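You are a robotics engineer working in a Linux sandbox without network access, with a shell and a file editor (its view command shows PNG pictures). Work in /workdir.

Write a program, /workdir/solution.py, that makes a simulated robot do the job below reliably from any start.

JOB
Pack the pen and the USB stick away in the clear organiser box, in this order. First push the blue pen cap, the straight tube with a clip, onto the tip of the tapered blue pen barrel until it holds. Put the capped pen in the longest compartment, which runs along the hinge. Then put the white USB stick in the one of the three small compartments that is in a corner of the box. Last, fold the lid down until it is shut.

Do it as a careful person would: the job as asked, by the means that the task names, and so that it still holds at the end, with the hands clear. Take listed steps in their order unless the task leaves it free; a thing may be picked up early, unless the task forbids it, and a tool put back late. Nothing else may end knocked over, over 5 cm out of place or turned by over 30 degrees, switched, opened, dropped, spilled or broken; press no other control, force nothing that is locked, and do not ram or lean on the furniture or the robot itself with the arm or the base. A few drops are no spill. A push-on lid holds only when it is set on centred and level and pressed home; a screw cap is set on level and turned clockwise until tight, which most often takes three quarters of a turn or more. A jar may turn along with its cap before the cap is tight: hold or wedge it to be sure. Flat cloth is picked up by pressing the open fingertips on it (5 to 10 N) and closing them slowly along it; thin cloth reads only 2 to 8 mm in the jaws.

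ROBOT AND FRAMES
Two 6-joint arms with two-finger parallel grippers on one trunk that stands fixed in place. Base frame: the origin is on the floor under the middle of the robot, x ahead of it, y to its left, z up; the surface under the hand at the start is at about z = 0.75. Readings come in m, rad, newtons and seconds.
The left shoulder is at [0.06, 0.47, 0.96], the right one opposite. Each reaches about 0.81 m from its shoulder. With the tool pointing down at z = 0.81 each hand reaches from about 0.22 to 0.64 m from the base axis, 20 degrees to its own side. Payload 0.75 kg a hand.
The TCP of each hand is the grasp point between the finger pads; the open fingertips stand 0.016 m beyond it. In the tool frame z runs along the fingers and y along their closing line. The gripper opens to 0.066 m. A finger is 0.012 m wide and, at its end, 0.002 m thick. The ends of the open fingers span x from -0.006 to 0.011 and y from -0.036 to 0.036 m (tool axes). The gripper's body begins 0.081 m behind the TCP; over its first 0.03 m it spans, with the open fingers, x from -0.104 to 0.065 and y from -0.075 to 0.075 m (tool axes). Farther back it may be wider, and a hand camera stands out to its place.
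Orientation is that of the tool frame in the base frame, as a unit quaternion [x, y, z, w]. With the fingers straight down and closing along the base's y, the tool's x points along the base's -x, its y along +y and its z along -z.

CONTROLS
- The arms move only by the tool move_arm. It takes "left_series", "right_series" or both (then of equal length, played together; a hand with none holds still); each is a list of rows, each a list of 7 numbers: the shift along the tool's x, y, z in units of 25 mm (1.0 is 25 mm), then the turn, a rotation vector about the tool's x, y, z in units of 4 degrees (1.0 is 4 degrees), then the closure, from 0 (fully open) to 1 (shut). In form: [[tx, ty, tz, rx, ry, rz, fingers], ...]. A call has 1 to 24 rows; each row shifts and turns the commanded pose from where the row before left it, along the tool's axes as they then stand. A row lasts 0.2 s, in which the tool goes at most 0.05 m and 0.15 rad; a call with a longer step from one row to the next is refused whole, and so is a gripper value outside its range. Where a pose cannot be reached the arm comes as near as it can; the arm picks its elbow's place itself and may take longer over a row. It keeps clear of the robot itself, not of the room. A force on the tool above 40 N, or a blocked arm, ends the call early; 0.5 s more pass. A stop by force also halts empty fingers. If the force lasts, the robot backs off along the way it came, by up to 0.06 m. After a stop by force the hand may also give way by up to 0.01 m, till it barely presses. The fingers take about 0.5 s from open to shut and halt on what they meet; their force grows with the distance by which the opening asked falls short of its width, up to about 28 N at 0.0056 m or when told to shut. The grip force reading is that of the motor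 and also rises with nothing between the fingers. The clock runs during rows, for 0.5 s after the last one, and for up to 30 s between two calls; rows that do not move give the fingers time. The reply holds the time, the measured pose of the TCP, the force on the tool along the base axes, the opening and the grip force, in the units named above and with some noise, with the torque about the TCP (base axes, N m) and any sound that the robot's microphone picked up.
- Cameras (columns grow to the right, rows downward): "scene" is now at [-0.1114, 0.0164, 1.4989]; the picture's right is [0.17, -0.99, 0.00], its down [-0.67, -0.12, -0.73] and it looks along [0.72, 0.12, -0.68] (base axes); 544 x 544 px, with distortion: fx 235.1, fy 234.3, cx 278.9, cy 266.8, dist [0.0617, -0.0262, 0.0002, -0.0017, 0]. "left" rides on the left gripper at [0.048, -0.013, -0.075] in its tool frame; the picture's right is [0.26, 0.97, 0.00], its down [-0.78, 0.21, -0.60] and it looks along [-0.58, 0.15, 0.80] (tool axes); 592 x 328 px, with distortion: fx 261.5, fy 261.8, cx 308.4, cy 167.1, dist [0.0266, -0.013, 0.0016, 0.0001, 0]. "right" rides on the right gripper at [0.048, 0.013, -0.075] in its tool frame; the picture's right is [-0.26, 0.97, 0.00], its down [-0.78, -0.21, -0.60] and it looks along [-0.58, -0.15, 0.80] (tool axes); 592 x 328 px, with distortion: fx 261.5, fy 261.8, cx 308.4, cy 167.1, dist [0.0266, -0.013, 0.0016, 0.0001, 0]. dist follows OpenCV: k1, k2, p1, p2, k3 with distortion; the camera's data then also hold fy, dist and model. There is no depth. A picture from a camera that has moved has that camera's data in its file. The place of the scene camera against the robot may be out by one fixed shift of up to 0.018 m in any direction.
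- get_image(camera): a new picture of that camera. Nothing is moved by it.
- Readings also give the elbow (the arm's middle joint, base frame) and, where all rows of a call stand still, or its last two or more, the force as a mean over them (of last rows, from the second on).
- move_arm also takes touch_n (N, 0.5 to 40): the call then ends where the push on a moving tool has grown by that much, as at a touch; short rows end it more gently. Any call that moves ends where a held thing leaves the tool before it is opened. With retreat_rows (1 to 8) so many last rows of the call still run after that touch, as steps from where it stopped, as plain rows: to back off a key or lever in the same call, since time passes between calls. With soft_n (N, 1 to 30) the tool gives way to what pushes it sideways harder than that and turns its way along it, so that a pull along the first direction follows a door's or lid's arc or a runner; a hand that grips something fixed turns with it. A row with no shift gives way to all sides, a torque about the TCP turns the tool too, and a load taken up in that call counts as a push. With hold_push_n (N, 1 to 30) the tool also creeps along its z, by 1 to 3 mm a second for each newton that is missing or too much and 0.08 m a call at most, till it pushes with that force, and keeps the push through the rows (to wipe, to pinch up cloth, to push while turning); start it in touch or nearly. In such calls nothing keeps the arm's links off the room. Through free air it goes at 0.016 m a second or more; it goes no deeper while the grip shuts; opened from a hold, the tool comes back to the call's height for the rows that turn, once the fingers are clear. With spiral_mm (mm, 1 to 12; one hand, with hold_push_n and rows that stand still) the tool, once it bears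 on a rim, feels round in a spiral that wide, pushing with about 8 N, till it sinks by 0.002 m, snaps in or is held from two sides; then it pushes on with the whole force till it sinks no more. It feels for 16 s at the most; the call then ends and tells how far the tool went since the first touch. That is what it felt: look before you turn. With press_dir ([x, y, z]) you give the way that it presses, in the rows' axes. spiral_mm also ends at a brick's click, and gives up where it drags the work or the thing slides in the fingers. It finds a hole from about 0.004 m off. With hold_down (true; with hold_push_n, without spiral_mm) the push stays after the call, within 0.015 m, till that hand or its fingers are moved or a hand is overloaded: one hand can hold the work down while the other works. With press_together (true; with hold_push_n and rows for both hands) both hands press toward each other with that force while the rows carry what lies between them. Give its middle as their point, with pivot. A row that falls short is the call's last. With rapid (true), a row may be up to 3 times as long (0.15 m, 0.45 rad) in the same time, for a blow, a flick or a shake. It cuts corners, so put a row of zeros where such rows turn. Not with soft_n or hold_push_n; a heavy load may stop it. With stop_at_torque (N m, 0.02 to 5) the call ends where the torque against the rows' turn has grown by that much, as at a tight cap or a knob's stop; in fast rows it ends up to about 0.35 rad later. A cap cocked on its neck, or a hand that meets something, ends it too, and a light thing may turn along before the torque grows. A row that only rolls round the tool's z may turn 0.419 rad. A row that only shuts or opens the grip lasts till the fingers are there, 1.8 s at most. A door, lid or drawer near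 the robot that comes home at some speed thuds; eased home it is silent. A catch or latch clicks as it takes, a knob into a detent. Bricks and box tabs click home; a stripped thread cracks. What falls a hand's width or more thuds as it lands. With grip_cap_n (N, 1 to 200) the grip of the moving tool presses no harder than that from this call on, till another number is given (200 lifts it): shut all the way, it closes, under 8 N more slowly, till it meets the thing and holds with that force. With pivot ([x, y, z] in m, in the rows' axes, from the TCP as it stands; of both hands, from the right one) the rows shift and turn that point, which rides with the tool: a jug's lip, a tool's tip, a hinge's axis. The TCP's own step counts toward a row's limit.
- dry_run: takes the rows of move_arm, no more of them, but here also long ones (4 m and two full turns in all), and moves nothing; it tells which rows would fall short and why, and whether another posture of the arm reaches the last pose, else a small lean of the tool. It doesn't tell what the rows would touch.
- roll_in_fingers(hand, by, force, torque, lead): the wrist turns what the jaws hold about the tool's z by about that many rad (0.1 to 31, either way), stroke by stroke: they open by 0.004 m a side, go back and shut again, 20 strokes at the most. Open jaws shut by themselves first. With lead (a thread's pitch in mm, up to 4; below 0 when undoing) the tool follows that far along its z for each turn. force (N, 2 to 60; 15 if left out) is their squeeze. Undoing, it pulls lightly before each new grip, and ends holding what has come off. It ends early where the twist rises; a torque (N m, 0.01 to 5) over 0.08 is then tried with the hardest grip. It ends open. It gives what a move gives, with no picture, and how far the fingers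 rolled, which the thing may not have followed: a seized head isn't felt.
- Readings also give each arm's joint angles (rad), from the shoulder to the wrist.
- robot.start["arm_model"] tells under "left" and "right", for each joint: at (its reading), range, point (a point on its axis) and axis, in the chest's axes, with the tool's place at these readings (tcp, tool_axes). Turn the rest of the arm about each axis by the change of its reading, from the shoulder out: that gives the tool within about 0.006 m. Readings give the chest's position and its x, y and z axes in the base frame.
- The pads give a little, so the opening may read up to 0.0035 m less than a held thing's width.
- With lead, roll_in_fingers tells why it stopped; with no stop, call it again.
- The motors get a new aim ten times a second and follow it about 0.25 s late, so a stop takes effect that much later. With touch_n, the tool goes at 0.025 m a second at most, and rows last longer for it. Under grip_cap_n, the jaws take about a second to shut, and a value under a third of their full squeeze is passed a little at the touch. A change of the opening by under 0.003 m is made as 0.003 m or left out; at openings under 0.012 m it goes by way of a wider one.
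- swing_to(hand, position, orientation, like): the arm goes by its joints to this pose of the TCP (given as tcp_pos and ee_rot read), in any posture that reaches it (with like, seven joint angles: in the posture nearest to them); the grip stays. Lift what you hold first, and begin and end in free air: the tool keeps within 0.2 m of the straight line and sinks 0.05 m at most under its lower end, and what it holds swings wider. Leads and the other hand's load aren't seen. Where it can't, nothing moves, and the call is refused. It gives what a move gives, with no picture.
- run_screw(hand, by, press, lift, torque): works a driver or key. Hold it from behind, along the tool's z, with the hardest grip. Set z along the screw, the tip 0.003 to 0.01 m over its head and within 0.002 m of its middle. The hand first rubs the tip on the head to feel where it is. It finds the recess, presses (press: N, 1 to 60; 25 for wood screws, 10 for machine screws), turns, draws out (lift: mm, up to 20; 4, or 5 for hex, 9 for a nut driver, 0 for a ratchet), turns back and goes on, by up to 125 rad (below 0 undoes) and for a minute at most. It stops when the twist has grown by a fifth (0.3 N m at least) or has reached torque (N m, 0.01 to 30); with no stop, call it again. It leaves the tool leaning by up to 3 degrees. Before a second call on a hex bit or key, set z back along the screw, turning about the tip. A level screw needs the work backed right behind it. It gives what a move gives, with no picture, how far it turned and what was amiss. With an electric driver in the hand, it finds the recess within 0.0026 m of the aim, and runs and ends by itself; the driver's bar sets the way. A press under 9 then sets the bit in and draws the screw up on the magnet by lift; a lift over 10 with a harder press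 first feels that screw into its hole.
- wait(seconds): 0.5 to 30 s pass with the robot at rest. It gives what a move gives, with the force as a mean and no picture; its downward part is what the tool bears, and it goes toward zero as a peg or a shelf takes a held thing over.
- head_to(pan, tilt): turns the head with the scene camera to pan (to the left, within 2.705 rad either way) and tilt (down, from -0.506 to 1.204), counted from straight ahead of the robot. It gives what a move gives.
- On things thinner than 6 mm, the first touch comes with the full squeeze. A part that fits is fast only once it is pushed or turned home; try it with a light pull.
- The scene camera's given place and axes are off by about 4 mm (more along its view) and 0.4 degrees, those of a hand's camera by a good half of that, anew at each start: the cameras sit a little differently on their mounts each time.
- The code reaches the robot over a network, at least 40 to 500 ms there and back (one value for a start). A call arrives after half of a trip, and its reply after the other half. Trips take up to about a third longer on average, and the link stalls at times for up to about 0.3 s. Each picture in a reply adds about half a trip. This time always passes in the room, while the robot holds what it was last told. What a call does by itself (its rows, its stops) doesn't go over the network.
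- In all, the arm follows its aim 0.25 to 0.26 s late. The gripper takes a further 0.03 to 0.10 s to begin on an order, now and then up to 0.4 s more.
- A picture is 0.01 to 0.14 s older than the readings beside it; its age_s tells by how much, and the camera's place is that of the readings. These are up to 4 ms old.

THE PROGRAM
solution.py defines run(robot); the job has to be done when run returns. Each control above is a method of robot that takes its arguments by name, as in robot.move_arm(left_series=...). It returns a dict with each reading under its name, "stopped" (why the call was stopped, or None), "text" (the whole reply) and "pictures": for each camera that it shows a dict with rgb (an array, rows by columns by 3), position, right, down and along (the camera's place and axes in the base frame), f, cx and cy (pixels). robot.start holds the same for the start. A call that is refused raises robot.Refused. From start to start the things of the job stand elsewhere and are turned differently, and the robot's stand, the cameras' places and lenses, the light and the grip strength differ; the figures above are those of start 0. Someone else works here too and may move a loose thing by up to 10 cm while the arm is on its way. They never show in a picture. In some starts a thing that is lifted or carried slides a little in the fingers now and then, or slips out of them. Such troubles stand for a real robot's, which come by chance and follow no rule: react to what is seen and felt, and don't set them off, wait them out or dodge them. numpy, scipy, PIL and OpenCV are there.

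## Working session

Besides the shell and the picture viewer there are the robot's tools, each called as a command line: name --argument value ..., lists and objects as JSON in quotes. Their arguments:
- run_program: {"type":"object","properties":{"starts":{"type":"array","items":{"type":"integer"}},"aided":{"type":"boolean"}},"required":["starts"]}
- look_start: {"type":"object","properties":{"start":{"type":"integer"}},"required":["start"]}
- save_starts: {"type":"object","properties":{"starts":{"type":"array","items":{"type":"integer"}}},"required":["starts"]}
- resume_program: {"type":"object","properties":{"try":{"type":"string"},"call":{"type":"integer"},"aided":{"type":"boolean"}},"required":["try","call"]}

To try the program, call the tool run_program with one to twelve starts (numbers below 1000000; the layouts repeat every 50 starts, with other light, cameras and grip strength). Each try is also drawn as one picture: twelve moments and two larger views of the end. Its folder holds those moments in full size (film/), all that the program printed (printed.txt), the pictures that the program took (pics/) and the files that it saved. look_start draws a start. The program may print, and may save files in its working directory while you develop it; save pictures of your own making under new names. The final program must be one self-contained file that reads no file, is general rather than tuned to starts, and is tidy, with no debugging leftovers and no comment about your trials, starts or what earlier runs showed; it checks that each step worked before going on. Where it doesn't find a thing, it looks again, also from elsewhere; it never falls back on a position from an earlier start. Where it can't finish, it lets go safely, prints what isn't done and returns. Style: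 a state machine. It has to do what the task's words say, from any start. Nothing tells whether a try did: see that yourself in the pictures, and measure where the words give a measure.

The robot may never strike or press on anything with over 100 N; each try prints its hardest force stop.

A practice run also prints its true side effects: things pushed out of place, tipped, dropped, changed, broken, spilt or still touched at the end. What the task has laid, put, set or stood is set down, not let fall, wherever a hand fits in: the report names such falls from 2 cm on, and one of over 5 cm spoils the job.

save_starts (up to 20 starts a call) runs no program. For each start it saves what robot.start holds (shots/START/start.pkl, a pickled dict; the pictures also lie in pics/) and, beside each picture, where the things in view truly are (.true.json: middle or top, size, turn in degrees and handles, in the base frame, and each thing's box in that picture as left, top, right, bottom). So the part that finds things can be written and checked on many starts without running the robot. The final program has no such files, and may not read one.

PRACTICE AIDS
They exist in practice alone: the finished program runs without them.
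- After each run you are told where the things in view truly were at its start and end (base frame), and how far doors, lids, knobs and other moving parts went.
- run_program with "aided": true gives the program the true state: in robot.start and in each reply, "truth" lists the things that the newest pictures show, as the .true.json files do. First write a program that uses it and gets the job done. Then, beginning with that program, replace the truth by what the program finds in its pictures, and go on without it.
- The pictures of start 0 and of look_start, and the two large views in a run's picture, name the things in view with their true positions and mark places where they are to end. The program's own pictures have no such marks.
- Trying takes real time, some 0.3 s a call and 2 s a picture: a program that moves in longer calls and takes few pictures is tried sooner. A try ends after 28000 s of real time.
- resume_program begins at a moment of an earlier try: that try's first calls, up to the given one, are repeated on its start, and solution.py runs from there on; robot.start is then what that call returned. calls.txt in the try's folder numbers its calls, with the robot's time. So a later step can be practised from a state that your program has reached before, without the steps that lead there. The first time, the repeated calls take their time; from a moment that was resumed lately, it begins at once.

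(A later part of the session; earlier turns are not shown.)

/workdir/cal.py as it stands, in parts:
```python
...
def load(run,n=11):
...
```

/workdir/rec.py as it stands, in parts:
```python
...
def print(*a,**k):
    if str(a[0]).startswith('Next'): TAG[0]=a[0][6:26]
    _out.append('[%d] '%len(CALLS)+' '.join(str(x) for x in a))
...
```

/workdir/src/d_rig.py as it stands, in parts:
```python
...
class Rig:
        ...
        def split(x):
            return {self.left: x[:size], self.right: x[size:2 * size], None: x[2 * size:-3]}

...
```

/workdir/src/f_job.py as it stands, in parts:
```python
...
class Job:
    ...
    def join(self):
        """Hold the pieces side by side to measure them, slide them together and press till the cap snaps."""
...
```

```bash
cd /workdir; cat src/f_job.py
```

```text
# ---------------------------------------------------------------- the job

class State(enum.Enum):
    SURVEY = "measure the box"
    TAKE_CAP = "pick up the cap"
    TAKE_BARREL = "pick up the barrel"
    JOIN = "push the cap onto the barrel"
    TAKE_PEN = "pick up the capped pen"
    STOW_PEN = "put the pen in the long compartment"
    TAKE_STICK = "pick up the USB stick"
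    STOW_STICK = "put the USB stick in the corner compartment"
    RAISE_LID = "raise the lid, which has fallen back"
    FOLD_LID = "fold the lid down"
    TRY_LID = "make sure that the lid is shut"
    DONE = "finish"


# Heading, roll and pitch of the left hand for its pictures of the box; the right hand mirrors them.
SURVEY_TURNS = [(225, 30, 40), (180, 30, -10), (135, 0, -10), (90, 0, -10), (45, -30, 40)]
ATTEMPTS = 8


class Job:
    """The state machine. Each state does one step and checks it; what is known then picks the next."""

    def __init__(self, robot):
        self.rig = Rig(robot)
        self.left, self.right = self.arms = self.rig.arms
        self.room = None
        self.sighting = None  # the box's place as the scene camera alone last showed it
        self.state, self.done = State.SURVEY, set()
        self.setbacks = dict.fromkeys(State, 0)
        self.steps = {
            State.SURVEY: self.survey,
            State.TAKE_CAP: lambda: self.take(CAP, [self.left], [0]),
            State.TAKE_BARREL: lambda: self.take(BARREL, [self.right], [0]),
            State.JOIN: self.join,
            State.TAKE_PEN: lambda: self.take(PEN, self.arms, [0, 180], LONG_COMPARTMENT),
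            State.STOW_PEN: lambda: self.stow(PEN, LONG_COMPARTMENT),
            State.TAKE_STICK: lambda: self.take(STICK, self.arms, [0, 180], CORNER_COMPARTMENT),
            State.STOW_STICK: lambda: self.stow(STICK, CORNER_COMPARTMENT),
            State.RAISE_LID: self.raise_lid,
            State.FOLD_LID: self.fold_lid,
            State.TRY_LID: self.try_lid,
        }

    def next_state(self):
        if State.SURVEY not in self.done:
            return State.SURVEY
        if State.JOIN not in self.done:
            if self.left.held is not CAP:
                return State.TAKE_CAP
            return State.JOIN if self.right.held is BARREL else State.TAKE_BARREL
        if State.STOW_PEN not in self.done:
            return State.STOW_PEN if self.holder(PEN) else State.TAKE_PEN
        if State.STOW_STICK not in self.done:
            return State.STOW_STICK if self.holder(STICK) else State.TAKE_STICK
        if self.room.lid == FALLEN:
            return State.RAISE_LID
        return next((state for state in (State.FOLD_LID, State.TRY_LID) if state not in self.done), State.DONE)

    def run(self):
        while self.state is not State.DONE:
            print(f"Next: {self.state.value}.")
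            try:
                self.steps[self.state]()
                self.done.add(self.state)
            except Setback as setback:
                print(f"Setback: {setback}.")
                self.setbacks[self.state] += 1
                self.recover()
                if self.setbacks[self.state] >= ATTEMPTS:
                    return self.give_up()
            self.state = self.next_state()
        print("Done: the capped pen and the USB stick are in their compartments and the lid is shut.")

    # ------------------------------------------------------------ moving about

    def holder(self, piece):
        return next((arm for arm in self.arms if arm.held is piece), None)

    def other(self, arm):
        return self.right if arm is self.left else self.left

    def go(self, arm, pose):
        end = arm.joints_for(pose)
        if end is None:
            raise Setback(f"the {arm.name} arm can't reach {pose[:3, 3].round(3)}")
        self.rig.travel({arm: route(self.room, arm, end)})

    def stand_aside(self, arm):
        """Out of the other hand's way and out of the scene camera's view; low, with a piece in hand."""
        end = parked(arm)
        if arm.held:
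            options = [(abs(turned) + 500 * abs(y - 0.3), [hand_pose((0.25, y * arm.side, TABLE + 0.055),
                                                                       bearing(arm.pose[:3, 0]) + turned)])
                       for y in (0.3, 0.26) for turned in (0, 30, -30)]
            poses = first_feasible(self.room, arm, options, arm.points, 0.01)
            end = end if poses is None else arm.joints_for(poses[0])
        if np.abs(end - arm.q).max() > 0.08:
            self.rig.travel({arm: route(self.room, arm, end)})

    def draw_back(self, arm):
        """Back along the fingers till the hand is free; beside the box it veers off, as the rim juts out."""
        local = carry(np.linalg.inv(self.room.box), arm.pose[:3, 3])[:2]
        outside = local - np.clip(local, -BOX_HALF, BOX_HALF)
        veers = outside.any() and self.room.clearance(carry(arm.pose, arm.points)) < 0.01
        away = self.room.box[:3, :2] @ unit(outside) if veers else np.zeros(3)
        for distance in np.arange(0.03, 0.11, 0.02):
            pose = shifted(backed(arm.pose, distance), 0.4 * distance * away)
            if self.room.clearance(carry(pose, arm.points)) > 0.012:
                break
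        self.rig.line({arm: pose}, step=0.012)

    def recover(self):
        """After a setback: see what is still held, and free both hands."""
        self.rig.take(self.rig.robot.wait(seconds=1))
        if self.rig.heard("pop") and not self.holder(PEN):
            self.done.discard(State.JOIN)
        for arm in self.arms if self.room else ():
            arm.still_holds()
            if np.abs(parked(arm) - arm.q).max() > 0.15:
                with contextlib.suppress(Setback):
                    self.draw_back(arm)
        for arm in self.arms if self.room else ():
            with contextlib.suppress(Setback):
                self.stand_aside(arm)
            arm.still_holds()

    def give_up(self):
        for arm in self.arms if self.room else ():
            with contextlib.suppress(Setback):
                if arm.still_holds():
                    self.put_down(arm)
                self.stand_aside(arm)
        missing = [state.value for state in (State.JOIN, State.STOW_PEN, State.STOW_STICK, State.FOLD_LID, State.TRY_LID)
                   if state not in self.done]
        print("Not done: " + "; ".join(missing) + ".")

    # ------------------------------------------------------------ looking

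    def survey(self):
        """Find the box, then calibrate arms and cameras on pictures of it from many sides."""
        rig, attempt = self.rig, self.setbacks[State.SURVEY]
        rig.travel({arm: np.linspace(arm.q, parked(arm), 11) for arm in self.arms})
        rig.take(rig.robot.head_to(pan=0.35 * ((attempt + 1) % 3 - 1), tilt=0.9 - 0.05 * attempt))
        views = [rig.look()]
        place, support = find_box(views[0])
        if support < 55:
            raise Setback("the box is not to be seen")
        self.room = Room(place, 90)
        views += self.box_views(self.left) + self.box_views(self.right)
        for spread in (9, 6, 3):
            box, supports = flat_frame(*place), []
            for view in views[1:]:
                view.pose = camera_pose(view, view.arm.error)
                supports.append(aim_at_box(view, box, spread).support(box))
            fitting = [view for view, support in zip(views[1:], supports) if support > max(60, 0.65 * max(supports))]
            place, supports = rig.calibrate(views[:1] + fitting, place)
            print("DBG cal", place, supports)
        if min(sum(view.arm is arm for view in fitting) for arm in self.arms) < 3 or np.median(supports) < 80:
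            raise Setback("the pictures of the box don't agree")
        self.room = Room(place, lid_angle(views[0], flat_frame(*place)) or 90)
        self.sighting = refit_box(views[:1], place)[0]

    def box_views(self, arm):
        """Pictures of the box from several sides by this arm's camera."""
        views, target = [], carry(self.room.box, (-0.01, 0.015 * (arm.side - 1), RIM))
        for heading, roll, pitch in SURVEY_TURNS:
            hand = aimed(arm, hand_pose((0, 0, 0), heading * arm.side, roll * arm.side, pitch), target, (0, 0.1, 1), 0.33)
            options = [(k, [shifted(hand, [-0.02 * k, 0.02 * k * arm.side, 0])]) for k in range(4)]
            poses = first_feasible(self.room, arm, options, arm.points, 0.05)
            if poses:
                self.go(arm, poses[0])
                views.append(self.rig.look(arm))
        self.stand_aside(arm)
        return views

    def follow_box(self):
        """Measure the box anew if the scene camera shows it moved, and return that camera's picture."""
        view = self.rig.look()
        place, support, moved = track_box(view, self.sighting)
        print("DBG box", place - self.sighting, support)
        if moved and support >= 70:
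            self.room = Room(place, self.room.lid)
            free, other = sorted(self.arms, key=lambda arm: arm.held is not None)
            self.stand_aside(other)
            self.room = Room(refit_box([view, *self.box_views(free)], place, (5, 3, 2))[0], self.room.lid)
            view = self.rig.look()
            self.sighting = refit_box([view], self.room.place)[0]
            print("DBG remeasured", place, self.room.place, self.sighting)
        return view

    def check_box(self):
        place, support, moved = track_box(self.rig.look(), self.sighting)
        print("DBG above", place - self.sighting, support)
        if moved or support < 55:
            raise Setback("the box is no longer where it was")

    def patches_near(self, view, piece, place):
        return sorted(find_patches(view, piece, place - 0.15, place + 0.15, self.room), key=lambda p: p.misfit(piece))

    def locate(self, piece, arms):
        """The pose of a lying piece: sought where the scene camera hints at it, then where that camera can't see."""
        for arm in self.arms:
            self.stand_aside(arm)
        hints = find_patches(self.follow_box(), piece, (0.17, -0.55), (0.66, 0.55), self.room)
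        hints.sort(key=lambda p: p.misfit(piece) + 10 * min(math.dist(p.centre, arm.chain.points[1]) for arm in arms))
        print("DBG hints", [(p.centre[:2].round(3), round(p.misfit(piece), 1)) for p in hints])
        places = [patch.centre for patch in hints if patch.misfit(piece) < 3.5][:4]
        places += [np.array([x, y, TABLE]) for x, y in ((0.2, 0.0), (0.2, 0.2), (0.2, -0.2))]
        places += [carry(self.room.box, (x, y, 0)) for x, y in ((0, -0.1), (0, 0.1), (0, -0.25), (0, 0.25))]
        return self.search(piece, arms, places)

    def search(self, piece, arms, places):
        """The pose of a lying piece, from a hand picture taken right above it. Tries the places in turn."""
        seen = []
        while places and len(seen) < 14:
            place = places.pop(0)
            if any(math.dist(place, earlier) < 0.015 for earlier in seen):
                continue
            seen.append(place)
            view = self.look_at(place, arms)
            for patch in reversed(self.patches_near(view, piece, place) if view else []):
                print("DBG patch", patch.centre, round(patch.length, 4), round(patch.girth, 4), round(patch.misfit(piece), 2))
                if math.dist(patch.centre, place) > 0.025:
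                    if patch.misfit(piece) < 1.3:
                        places.insert(0, patch.centre)
                    elif patch.misfit(piece) < 4:
                        places.append(patch.centre)
                elif patch.misfit(piece) < 1 and patch.misfit(piece) <= min(patch.misfit(kind) for kind in (CAP, BARREL)):
                    return lying_pose(view, piece, patch)
        raise Setback(f"the {piece.name} is not to be found")

    def look_at(self, place, arms):
        """A picture from above the place by a free hand, one of these arms' if it can be."""
        for arm in sorted(self.arms, key=lambda arm: (arm not in arms, math.dist(place, arm.chain.points[1]))):
            pose = plan_look(self.room, arm, place)
            if pose is not None:
                if arm.held:
                    self.stand_aside(self.other(arm))
                    self.put_down(arm)
                self.stand_aside(self.other(arm))
                if arm.closure:
                    self.rig.fingers(arm, FULL_OPENING)
                self.go(arm, pose)
                return self.rig.look(arm)
        return None

    # ------------------------------------------------------------ taking and putting down

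    def take(self, piece, arms, turns, compartment=None):
        """Pick the piece up; if it lies badly for these arms, move it to a better place first."""
        lying = self.locate(piece, arms)
        print("DBG lying", lying[:3, 3], bearing(lying[:3, 0]))
        if compartment is not None and self.lies_in(compartment, piece, lying):
            self.done.add(State.STOW_PEN if piece is PEN else State.STOW_STICK)
            return
        plans = []
        for arm, turned in itertools.product(arms, turns):
            poses = plan_take(self.room, arm, piece, lying, [turned])
            if poses and compartment is None:
                plans.append((0, arm, poses))
            elif poses:
                onward = plan_stow(self.room, arm, piece, np.linalg.inv(poses[-1]) @ lying, compartment, poses[-1])
                if onward:
                    plans.append((onward[0] + 20 * math.acos(min(1.0, -poses[-1][2, 2])), arm, poses))
        if plans:
            self.pick_up(*min(plans, key=lambda plan: plan[0])[1:], piece, lying)
            return
        for arm in sorted(self.arms, key=lambda arm: math.dist(lying[:3, 3], arm.chain.points[1])):
            poses = plan_take(self.room, arm, piece, lying, [0, 180])
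            if poses:
                if arm.held:
                    self.stand_aside(self.other(arm))
                    self.put_down(arm)
                self.pick_up(arm, poses, piece, lying)
                self.put_down(arm)
                raise Setback(f"the {piece.name} had to be laid elsewhere first")
        raise Setback(f"the {piece.name} lies where the fingers can't get at it")

    def lies_in(self, compartment, piece, lying):
        ends = piece.core(np.linalg.inv(self.room.box) @ lying)[:, :2]
        return bool(np.all((ends > compartment[0]) & (ends < compartment[1])))

    def pick_up(self, arm, poses, piece, lying):
        rig = self.rig
        above, near, on = poses
        self.stand_aside(self.other(arm))
        if arm.closure:
            rig.fingers(arm, FULL_OPENING)
        self.go(arm, above)
        patches = self.patches_near(rig.look(arm), piece, lying[:3, 3])
        shifts = [carry(np.linalg.inv(lying), patch.centre)[:2] - (piece.span.mean(), 0)
                  for patch in patches if abs(patch.axis @ lying[:3, 0]) > 0.98]
        print("DBG again", np.round(shifts, 4), [round(p.misfit(piece), 2) for p in patches])
        if not any(np.all(np.abs(shift) < (0.007, 0.004)) for shift in shifts):
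            raise Setback(f"the {piece.name} is no longer where it was")
        rig.fingers(arm, piece.width + PLAY)
        rig.line({arm: near})
        rig.line({arm: backed(on, 0.006)}, step=0.008, within=0.002)
        self.touch_down(arm, on)
        print("DBG on", (gap(on, arm.pose) * 1000).round(1))
        along = (np.linalg.inv(arm.pose) @ lying)[0, 3]
        rig.fingers(arm, 0)
        print("DBG opening", arm.opening, arm.squeeze)
        arm.held, arm.grip = piece, np.linalg.inv(on) @ lying
        arm.grip[:2, 3] = along, 0
        if not arm.still_holds():
            rig.fingers(arm, piece.width + PLAY)
            raise Setback(f"the fingers missed the {piece.name}")
        self.draw_back(arm)
        arm.check_hold()
        rig.look(arm)  # DBG

    def touch_down(self, arm, on):
        """Feel for the table with the fingertips; what it shows corrects the arm's height."""
        self.rig.line({arm: on}, step=0.003)
        self.rig.press({arm: on}, on[:3, 3], {arm: -5 * UP})
        height = arm.pose[2, 3] - on[2, 3]
        print("DBG touch", (gap(on, arm.pose) * 1000).round(1), arm.force)
        if height > 0.006:
            raise Setback("the fingertips came down on something")
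        arm.error[8] -= height
        self.rig.line({arm: on}, within=0.0015)

    def set_down(self, arm, poses):
        """Lower the piece from the first pose to the last, let go, and come up the same way."""
        rig, piece = self.rig, arm.held
        for pose in poses:
            rig.line({arm: pose}, step=0.006)
            arm.check_hold()
            if arm.pose[2, 3] - pose[2, 3] > 0.007:
                raise Setback(f"something is in the way of the {piece.name}")
        rig.line({arm: poses[-1]}, within=0.002)
        print("DBG down", (gap(poses[-1], arm.pose) * 1000).round(1), round(1000 * self.room.clearance(carry(arm.pose, hand_points(arm.opening + LET_GO))), 1))
        lying = arm.pose @ arm.grip
        rig.fingers(arm, arm.opening + LET_GO)
        arm.held = None
        rig.line({arm: poses[0]}, step=0.008)
        return lying

    def put_down(self, arm):
        """Lay the piece on a free spot before the box, in reach of both arms and with its head to the other piece."""
        piece, view = arm.held, self.rig.look()
        others = [patch.centre for kind in (CAP, STICK)
                  for patch in find_patches(view, kind, (0.2, -0.3), (0.45, 0.3), self.room)]
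        options = []
        for x, y, turned in itertools.product((0.24, 0.27), np.arange(-0.12, 0.17, 0.03), (0, 30, -30, 60, -60, 180)):
            lying = frame((x, y, TABLE), spin("z", (0 if piece is CAP else 180) + turned))
            hand = lowered(lying @ np.linalg.inv(arm.grip), arm.points, TABLE + 0.002)
            crowded = sum(max(0.0, 0.09 - math.dist(other, lying[:3, 3])) for other in others)
            options.append((abs(y - (0.12 if piece is CAP else -0.03)) + 10 * crowded + abs(turned) / 300,
                            [backed(hand, 0.05), hand]))
        poses = first_feasible(self.room, arm, options, hand_points(piece.width + LET_GO, piece, arm.grip), 0.008)
        if poses is None:
            raise Setback(f"there is no place to lay the {piece.name}")
        self.go(arm, poses[0])
        self.set_down(arm, poses)

    def stow(self, piece, compartment):
        """Lay the held piece in the compartment, and look that it is there."""
        arm = self.holder(piece)
        self.stand_aside(self.other(arm))
        self.follow_box()
        plan = plan_stow(self.room, arm, piece, arm.grip, compartment, arm.pose)
        if plan is None or self.setbacks[self.state] % 3 == 2:
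            self.put_down(arm)
            raise Setback(f"the {piece.name} was laid down to be taken anew")
        print("DBG stow", arm.name, plan[0], self.room.clearance(carry(plan[1][-1], hand_points(piece.width + LET_GO, piece, arm.grip))))
        self.go(arm, plan[1][0])
        arm.check_hold()
        self.check_box()
        place = self.set_down(arm, plan[1])[:3, 3]
        around = [place + shift for shift in 0.02 * np.array([[0, 0, 0], [-1, 0, 0], [0, -1, 0], [0, 1, 0]])]
        if not self.lies_in(compartment, piece, self.search(piece, [arm], around)):
            raise Setback(f"the {piece.name} is not in its compartment")

    # ------------------------------------------------------------ capping the pen

    def join(self):
        """Hold the pieces side by side to measure them, slide them together and press till the cap snaps."""
        left, right = self.arms
        if self.setbacks[State.JOIN] % 3 == 2:
            for arm in self.arms:
                self.put_down(arm)
                self.stand_aside(arm)
            raise Setback("cap and barrel were laid down to be taken anew")
        capping = Capping(self.rig, self.room)
        self.go(right, capping.barrel_hand(capping.cap_hand(), 0.0, 0.06))
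        self.go(left, capping.cap_hand())
        capping.measure()
        try:
            capping.enter()
            capping.press_home()
        except Setback:
            with contextlib.suppress(Setback):
                capping.withdraw()
            raise
        self.done.add(State.JOIN)
        self.hand_over()

    def hand_over(self):
        """Leave the capped pen to the hand that can best lay it in the box."""
        grips = {self.left: self.left.grip @ np.linalg.inv(CAP_IN_PEN),
                 self.right: self.right.grip @ np.linalg.inv(BARREL_IN_PEN)}
        plans = {arm: plan_stow(self.room, arm, PEN, grips[arm], LONG_COMPARTMENT, arm.pose) for arm in self.arms}
        print("DBG plans", [plan and plan[0] for plan in plans.values()])
        keeper = min(self.arms, key=lambda arm: plans[arm][0] if plans[arm] else math.inf)
        giver = self.other(keeper)
        self.rig.fingers(giver, 0.035)
        keeper.held, keeper.grip, giver.held = PEN, grips[keeper], None
        self.rig.line({giver: backed(giver.pose, 0.06)}, step=0.012)
        keeper.check_hold()

    # ------------------------------------------------------------ the lid

    def see_lid(self, view):
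        """Whether the lid shows as open; its angle is noted."""
        angle = lid_angle(view, self.room.box)
        self.room = Room(self.room.place, angle or self.room.lid)
        return angle is not None

    def reach_for_lid(self, plan, opening):
        """Bring the nearest hand for which there is a plan to its first pose."""
        edge = carry(lid_frame(self.room.box, self.room.lid), (0, 0, LID_LENGTH))
        for arm in sorted(self.arms, key=lambda arm: math.dist(edge, arm.chain.points[1])):
            poses = plan(self.room, arm)
            if poses:
                self.stand_aside(self.other(arm))
                self.rig.fingers(arm, opening)
                self.go(arm, poses[0])
                return arm, poses
        raise Setback("the lid is out of reach")

    def raise_lid(self):
        """Lift the lid by its side edge till it stands again."""
        rig = self.rig
        self.follow_box()
        arm, poses = self.reach_for_lid(plan_raise, FULL_OPENING)
        self.check_box()
        rig.line({arm: poses[1]}, step=0.008)
        rig.play({arm: arm.path_through(poses[2:-3], arm.q)})
        for pose, step in zip(poses[-3:], (0.001, 0.003, 0.01)):
            rig.line({arm: pose}, step)
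        self.room = Room(self.room.place, 86)
        self.stand_aside(arm)
        self.see_lid(self.follow_box())
        if self.room.lid == FALLEN:
            raise Setback("the lid still lies behind the box")

    def fold_lid(self):
        """Take the lid's edge loosely between the fingers, lead it down, and slip the lower finger out."""
        rig = self.rig
        for arm in self.arms:
            self.stand_aside(arm)
        if not self.see_lid(self.follow_box()) and not self.setbacks[State.TRY_LID]:
            return
        if self.room.lid == FALLEN:
            raise Setback("the lid has fallen back")
        arm, poses = self.reach_for_lid(plan_fold, STRADDLE)
        self.check_box()
        rig.line({arm: poses[1]}, step=0.01)
        rig.play({arm: arm.path_through(poses[2:-4], arm.q)})
        rig.line({arm: poses[-2]}, step=0.004, within=0.002)
        print("DBG fold", (gap(poses[-2], arm.pose) * 1000).round(1), arm.force)
        rig.line({arm: poses[-1]}, step=0.003)
        rig.line({arm: shifted(arm.pose, 0.07 * UP)})
        self.stand_aside(arm)

    def try_lid(self):
        """See that the lid no longer shows as open, and feel with the fingertips that it lies on the box."""
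        if self.see_lid(self.rig.look()):
            self.done.discard(State.FOLD_LID)
            raise Setback("the lid is still open")
        arm, (above, on) = self.reach_for_lid(plan_press, 0.004)
        self.rig.line({arm: backed(on, 0.008)}, step=0.01)
        self.rig.line({arm: backed(on, -0.01)}, step=0.003)
        height = arm.pose[2, 3] - on[2, 3]
        print("DBG on lid", (gap(on, arm.pose) * 1000).round(1), arm.force)
        self.rig.line({arm: above}, step=0.01)
        self.stand_aside(arm)
        if height < -0.005:
            self.done.discard(State.FOLD_LID)
        if abs(height) > 0.005:
            raise Setback("the lid is not shut")


def run(robot):
    Job(robot).run()
```

```bash
cd /workdir; ls runs | tail -30; cat sh.py; cat tr.py; cat mont.py; cat rec.py; cat mk.sh
```

```text
016_start6
016_start7
016_start8
016_start9
017_start16
018_start16
018_start7
019_start16
020_start16
021_start16
022_start16
023_start16
023_start18
023_start7
024_start16
024_start19
024_start20
024_start21
025_start0
025_start1
025_start2
025_start22
025_start23
025_start24
025_start25
025_start26
025_start27
025_start28
025_start29
replay
import sys,pickle
run=sys.argv[1]; a=int(sys.argv[2]) if len(sys.argv)>2 else 0; b=int(sys.argv[3]) if len(sys.argv)>3 else 10**6
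L=pickle.load(open(f'runs/{run}/log.pkl','rb'))
rows=[(l['call'],0,f"<{i}{l['cam'][0]}>") for i,l in enumerate(L)]; c=0
for line in open(f'runs/{run}/out.txt'):
    if line.startswith('['):
        try: c=int(line[1:line.index(']')])
        except: pass
    if 'stops so far' not in line: rows.append((c,1,line.replace('DBG ','').replace('np.float64','').replace('array','').replace('  ',' ').replace('  ',' ')))
for c,k,t in sorted(rows,key=lambda r:r[:2]):
    if a<=c<=b: print(t,end='')
import pickle,sys
L=pickle.load(open(f'runs/{sys.argv[1]}/log.pkl','rb')); last={}
for i,l in enumerate(L):
    out=[]
    for o in l['truth'] or []:
        n=o['name']
        if n in('organiser lid','organiser box','pen cap','pen barrel','wide USB stick'):
            v=(o.get('centre') if n!='organiser lid' else None,o.get('now',o.get('turn_deg',o.get('turn'))))
            if last.get(n)!=v: out.append((n.split()[-1],*v)); last[n]=v
    if out: print(i,l['cam'][0],l['call'],out)
import pickle,cv2,numpy as np,sys
def mont(ims,cols,out='v/m.png',scale=1.0,labels=None):
    ims=[cv2.resize(i,None,fx=scale,fy=scale,interpolation=cv2.INTER_CUBIC if scale>1 else cv2.INTER_AREA) for i in ims]
    H=max(i.shape[0] for i in ims); W=max(i.shape[1] for i in ims)
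    M=np.zeros((H*((len(ims)+cols-1)//cols),W*cols,3),np.uint8)
    for k,i in enumerate(ims):
        i=i.copy()
        if i.ndim==2: i=np.dstack([i]*3)
        cv2.putText(i,str(labels[k] if labels else k),(4,16),0,0.55,(255,255,0),1,cv2.LINE_AA)
        M[k//cols*H:k//cols*H+i.shape[0],k%cols*W:k%cols*W+i.shape[1]]=i
    cv2.imwrite(out,M[:,:,::-1])
if __name__=='__main__':
    L=pickle.load(open(f'runs/{sys.argv[1]}/log.pkl','rb'))
    idx=eval(sys.argv[2]); idx=[i for i in idx if i<len(L)]
    mont([L[i]['pic']['rgb'] for i in idx],int(sys.argv[3]),scale=float(sys.argv[4]) if len(sys.argv)>4 else 1,labels=[f"{i} {L[i]['cam'][0]} {L[i]['tag']}" for i in idx])

# ---- development recorder ----
import pickle as _pk, builtins as _bi, traceback as _tb
LOG=[]; CALLS=[]; _out=[]; TAG=['']
def print(*a,**k):
    if str(a[0]).startswith('Next'): TAG[0]=a[0][6:26]
    _out.append('[%d] '%len(CALLS)+' '.join(str(x) for x in a))
class _Rec:
    def __init__(s,r):
        s._r=r; s.start=r.start; s.Refused=r.Refused; s._old=[]
        if 'RESUME' in globals():
            s.start,s._old=_pk.load(open('/workdir/runs/%s/calls.pkl'%RESUME[0],'rb')); s._old=s._old[:RESUME[1]]
            s._pics=_pk.load(open('/workdir/runs/%s/log.pkl'%RESUME[0],'rb'))
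        s._last=s.start
    def _call(s,n,k):
        i=len(CALLS)
        if i>=len(s._old): return getattr(s._r,n)(**k)
        assert s._old[i][0]==n,(i,n,s._old[i][0])
        if 'refused' in s._old[i][2]: raise s.Refused(s._old[i][2]['refused'])
        return dict(s._old[i][2],pictures={l['cam']:l['pic'] for l in s._pics if l['call']==i+1})
    def __getattr__(s,n):
        def g(**k):
            try: r=s._call(n,k)
            except s._r.Refused as e:
                CALLS.append((n,k,{'refused':str(e)})); print('REFUSED',n,e); raise
            CALLS.append((n,k,{a:b for a,b in r.items() if a!='pictures'}))
            if r.get('stopped'): print('STOPPED',r['stopped'])
            for line in r.get('text','').split('\n'):
                if not line.startswith(('t:','left_','right_','chest','head','left joints','right joints','taken')): print('TEXT',line)
            if 't' in r: s._last=r
            for c,p in r.get('pictures',{}).items():
                LOG.append(dict(tag=TAG[0],cam=c,pic=p,call=len(CALLS),read={a:b for a,b in s._last.items() if a not in('pictures','text')},truth=r.get('truth')))
            return r
        return g
_look=Rig.look
def _look2(self,arm=None):
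    v=_look(self,arm); LOG[-1].update(pose=v.pose,hand=getattr(v,'hand',None),held={a.held.name:(a.pose,a.grip) for a in self.arms if a.held}); return v
Rig.look=_look2
_run=run
def run(robot):
    np.set_printoptions(suppress=True,precision=4,linewidth=200)
    rec=_Rec(robot)
    try: _run(rec)
    except Exception: print(_tb.format_exc()); _bi.print(_tb.format_exc()[-600:])
    finally:
        _pk.dump(LOG,open('log.pkl','wb')); _pk.dump((rec.start,CALLS),open('calls.pkl','wb')); open('out.txt','w').write('\n'.join(_out)+'\n')
        _bi.print('\n'.join([l for l in _out if 'DBG' not in l and 'Next' not in l and 'TEXT' not in l and 'STOPPED' not in l])[-500:])
#!/bin/bash
cd /workdir; cat src/*.py "$@" rec.py > solution.py; python3 -m py_compile solution.py && wc -l solution.py
```

```bash
cd /workdir; d=$(ls -d runs/025*29*); echo $d; ls $d; grep -n "" $d/printed.txt | sed -n 1,200p | cut -c1-220
```

```text
runs/025_start29
calls.pkl
calls.txt
film
film.png
log.pkl
out.txt
pics
printed.txt
solution.py
1:[112] Setback: the fingers missed the USB stick.
2:[160] Done: the capped pen and the USB stick are in their compartments and the lid is shut.
```

```bash
cd /workdir; python3 sh.py 025_start29 95 130 | cut -c1-230; python3 tr.py 025_start29 | cut -c1-250
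```

```text
<25r>[97] patch [ 0.5374 -0.0722 0.757 ] 0.0973 0.0123 0.25
[97] Next: pick up the USB stick.
<26s>[99] box [-0.  0.0002 0.001 ] 164
[99] hints [(([ 0.347, -0.294]), 0.2)]
<27r>[101] patch [ 0.3447 -0.291 0.757 ] 0.0493 0.0219 0.29
[101] lying [ 0.3409 -0.2878 0.7555] 140.9080009453225
<28r>[104] again [[-0.0009 0.0006]] [0.32]
[109] touch [ 0.3 -0.5 0.6 4.3 -2.4 1.4] [6.7 4.9 8.4]
[110] on [ 0.9 -0.3 0.4 3.7 -4.3 1.4]
[111] opening 0.0 25.2
[112] Setback: the fingers missed the USB stick.
[115] Next: pick up the USB stick.
<29s>[116] box [0.0001 0.  0.0011] 159
[116] hints [(([ 0.357, -0.35 ]), 0.1)]
<30r>[119] patch [ 0.3542 -0.3477 0.757 ] 0.0494 0.0218 0.27
[119] lying [ 0.351 -0.3438 0.7555] 130.15767270352066
<31r>[121] again [[-0.0008 0.0002]] [0.36]
[126] touch [ 0.3 -0.3 -0.1 0.6 2.3 0.4] [-0.7 0.2 5.6]
[127] on [ 0.2 -0.3 0. -2.1 1.2 0.3]
[128] opening 0.023 32.4
<32r>[130] Next: put the USB stick in the corner compartment.
0 s 5 [('barrel', [0.29, -0.05, 0.756], None), ('stick', [0.345, -0.289, 0.755], None), ('lid', None, 86.0), ('cap', [0.259, 0.1, 0.758], None), ('box', [0.457, 0.02, 0.777], None)]
14 l 41 [('cap', [0.259, 0.099, 0.788], None)]
15 s 43 [('cap', [0.259, 0.299, 0.796], None)]
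16 r 45 [('cap', [0.258, 0.299, 0.796], None)]
17 r 47 [('cap', [0.258, 0.3, 0.796], None)]
18 r 56 [('barrel', [0.29, -0.05, 0.785], None)]
19 l 61 [('barrel', [0.299, 0.013, 0.856], None), ('cap', [0.253, 0.039, 0.866], None)]
21 l 69 [('barrel', [0.308, 0.038, 0.867], None), ('cap', [0.253, 0.04, 0.868], None)]
23 s 83 [('barrel', [0.296, 0.037, 0.868], None), ('cap', [0.253, 0.038, 0.869], None)]
24 s 86 [('barrel', [0.489, -0.089, 0.836], None), ('cap', [0.49, -0.045, 0.837], None)]
25 r 97 [('barrel', [0.542, -0.089, 0.759], None), ('cap', [0.541, -0.046, 0.758], None)]
29 s 116 [('stick', [0.355, -0.344, 0.755], None)]
32 r 130 [('stick', [0.357, -0.344, 0.784], None)]
34 s 133 [('stick', [0.41, -0.107, 0.836], None)]
35 r 142 [('stick', [0.415, -0.106, 0.757], None)]
38 s 154 [('barrel', [0.542, -0.09, 0.759], None), ('stick', [0.415, -0.107, 0.757], None), ('lid', None, -0.0)]
```

```bash
cd /workdir; cat > t28.py <<'E'
import pickle,sys,glob,numpy as np
names={'pen cap':'pen cap','pen barrel':'pen barrel','USB stick':'wide USB stick'}
for d in sorted(glob.glob(f'runs/{sys.argv[1]}_start*')):
    L=pickle.load(open(d+'/log.pkl','rb')); out=[]
    for i,l in enumerate(L):
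        T={o['name']:o for o in l['truth'] or []}
        for n,(pose,grip) in l.get('held',{}).items():
            P=pose@grip
            if n=='capped pen':
                if 'pen cap' not in T: continue
                t=np.array(T['pen cap']['centre']); p=(P@[-0.025,0,0,1])[:3]
            else:
                k=[m for m in T if n.split()[-1] in m]
                if not k: continue
                t=np.array(T[k[0]]['centre']); p=P[:3,3]
            e=P[:3,:3].T@(t-p)*1000
            out.append(f"{i}{n.split()[-1][:3]}({e[0]:.0f},{e[1]:.0f},{e[2]:.0f})")
    print(d[5:],' '.join(out))
E
python3 t28.py 025
```

```text
025_start0 14cap(-0,0,1) 15cap(-2,1,0) 16cap(-2,0,0) 17cap(-2,-0,-0) 18cap(-2,1,0) 18bar(0,-1,-0) 19cap(0,0,2) 19bar(1,0,-2) 20cap(0,0,2) 20bar(1,0,-2) 21cap(3,-0,3) 21bar(-0,-0,1) 22cap(3,-0,3) 22bar(-0,-0,1) 23pen(-1,1,2) 24pen(-1,1,-4) 29sti(-1,1,-0) 30sti(-1,1,1) 31sti(-2,0,-1)
025_start1 14cap(-1,-3,1) 15cap(-2,-1,-1) 16cap(-1,-2,1) 17cap(-1,-2,0) 18cap(-1,-2,0) 18bar(-0,0,1) 19cap(-1,-2,0) 19bar(-0,0,1) 20cap(-0,-2,0) 20bar(-0,-0,0) 21cap(-1,-1,0) 21bar(1,1,2) 22cap(-1,-1,0) 22bar(1,1,2) 23pen(-0,-1,3) 24pen(2,-0,2) 29sti(1,-3,-0) 30sti(1,-3,1) 31sti(2,-1,0)
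025_start2 14cap(-4,0,3) 15cap(-6,1,1) 16cap(-6,-0,1) 17cap(-6,0,1) 18cap(-6,0,1) 18bar(2,-1,1) 19cap(-4,-0,2) 19bar(2,-1,-1) 20cap(-4,-0,2) 20bar(2,-1,-1) 21cap(-3,-0,1) 21bar(4,-0,0) 22cap(-3,-0,1) 22bar(4,-0,0) 23pen(-4,1,1) 24pen(0,3,1) 29sti(3,-1,1) 30sti(3,-1,1) 31sti(-0,-3,0)
025_start22 14cap(3,-1,2) 15cap(4,0,2) 16cap(4,-1,2) 17cap(3,-1,2) 18cap(4,-1,2) 18bar(-5,3,-0) 19cap(3,-1,1) 19bar(-6,0,1) 20cap(3,-1,1) 20bar(-6,0,1) 21cap(5,0,-0) 21bar(-5,2,4) 22cap(5,0,-0) 22bar(-5,2,4) 23pen(5,-1,0) 24pen(-0,-5,-1) 29sti(4,-6,0) 30sti(4,-6,0) 31sti(-2,-6,-2)
025_start23 14cap(1,0,1) 15cap(2,1,2) 16cap(2,1,2) 17cap(2,0,2) 18cap(2,1,2) 18bar(-6,0,0) 19cap(1,1,-1) 19bar(-5,0,1) 20cap(1,1,-1) 20bar(-5,0,1) 21cap(2,1,-0) 21bar(-4,1,1) 22cap(2,1,-0) 22bar(-4,1,1) 23pen(2,1,-0) 24pen(-0,-2,-1) 29sti(5,2,0) 30sti(5,3,0) 31sti(0,5,-2)
025_start24 14cap(-6,-2,2) 15cap(-6,-1,2) 16cap(-5,-2,1) 17cap(-5,-2,1) 18cap(-6,-2,2) 18bar(4,2,1) 19cap(-8,-1,-0) 19bar(3,1,-1) 20cap(-8,-1,-0) 20bar(3,0,-0) 21cap(-4,-2,1) 21bar(4,1,3) 22cap(-4,-2,1) 22bar(4,1,3) 23cap(-4,-1,1) 23bar(4,1,3) 24cap(-4,-1,1) 24bar(4,1,3) 25pen(-4,-1,0) 26pen(-2,3,4) 31sti(-5,-3,1) 32sti(-5,-3,1) 33sti(3,-5,0)
025_start25 14cap(-2,3,2) 15cap(-4,4,2) 16cap(-3,3,2) 17cap(-4,3,2) 18cap(-4,3,1) 18bar(-3,-4,-0) 19cap(-0,2,3) 19bar(-2,-1,-5) 20cap(-0,2,3) 20bar(-3,-1,-5) 21cap(3,3,3) 21bar(-2,0,-3) 22cap(3,3,3) 22bar(-1,0,-3) 23pen(2,0,-1) 24pen(-6,3,-8) 29sti(4,-6,-1) 30sti(4,-6,0) 31sti(6,-3,-0)
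025_start26 14cap(5,1,1) 15cap(5,2,2) 16cap(6,0,2) 17cap(6,1,2) 18cap(6,1,1) 19cap(5,0,2) 19bar(-7,0,-0) 20cap(5,0,1) 20bar(-8,-1,-1) 21cap(5,0,1) 21bar(-8,-2,-1) 22cap(7,0,1) 22bar(-5,-0,0) 23cap(7,0,1) 23bar(-5,-0,0) 24pen(5,1,0) 25pen(-0,-5,-2) 30sti(-5,-3,1) 31sti(-5,-3,1) 32sti(2,-5,-1)
025_start27 14cap(-8,4,2) 15cap(-7,5,3) 16cap(-7,4,3) 17cap(-7,4,3) 18cap(-7,4,2) 18bar(3,-2,1) 19cap(-7,3,2) 19bar(4,-1,-4) 20cap(-7,3,2) 20bar(4,-1,-4) 21cap(-7,3,2) 21bar(6,-1,-3) 22cap(-7,3,2) 22bar(6,-1,-3) 23pen(-7,3,2) 24pen(4,5,4) 29sti(-3,-2,1) 30sti(-4,-1,1) 31sti(-3,-4,0)
025_start28 14cap(-4,-0,1) 15cap(-5,-0,1) 16cap(-4,-1,1) 17cap(-3,-0,1) 18cap(-4,-1,1) 19cap(-4,-1,0) 19bar(-1,-0,-0) 20cap(-3,-1,1) 20bar(-1,0,0) 21cap(-3,-1,1) 21bar(-1,0,0) 22cap(-1,-0,0) 22bar(2,1,2) 23cap(-1,-0,0) 23bar(2,1,2) 24pen(-2,-1,0) 25pen(-1,-1,1) 30sti(-0,1,0) 31sti(-0,1,0) 32sti(3,-0,-1)
025_start29 14cap(4,-1,1) 15cap(4,1,2) 16cap(4,-1,2) 17cap(4,0,2) 18cap(4,-0,2) 18bar(-6,0,-0) 19cap(5,-0,1) 19bar(-6,0,0) 20cap(5,-0,1) 20bar(-6,0,0) 21cap(5,-0,1) 21bar(-5,1,1) 22cap(5,-0,1) 22bar(-5,1,1) 23pen(5,0,0) 24pen(-1,6,-3) 32sti(-3,-4,-0) 33sti(-3,-4,-0) 34sti(1,-6,-0)
```

```bash
cd /workdir; ./mk.sh; python3 -c "import pyflakes; print('pyflakes')"; python3 --version
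```

```text
1645 solution.py
Python 3.13.15Traceback (most recent call last):
  File "<string>", line 1, in <module>
    import pyflakes; print('pyflakes')
    ^^^^^^^^^^^^^^^
ModuleNotFoundError: No module named 'pyflakes'
```

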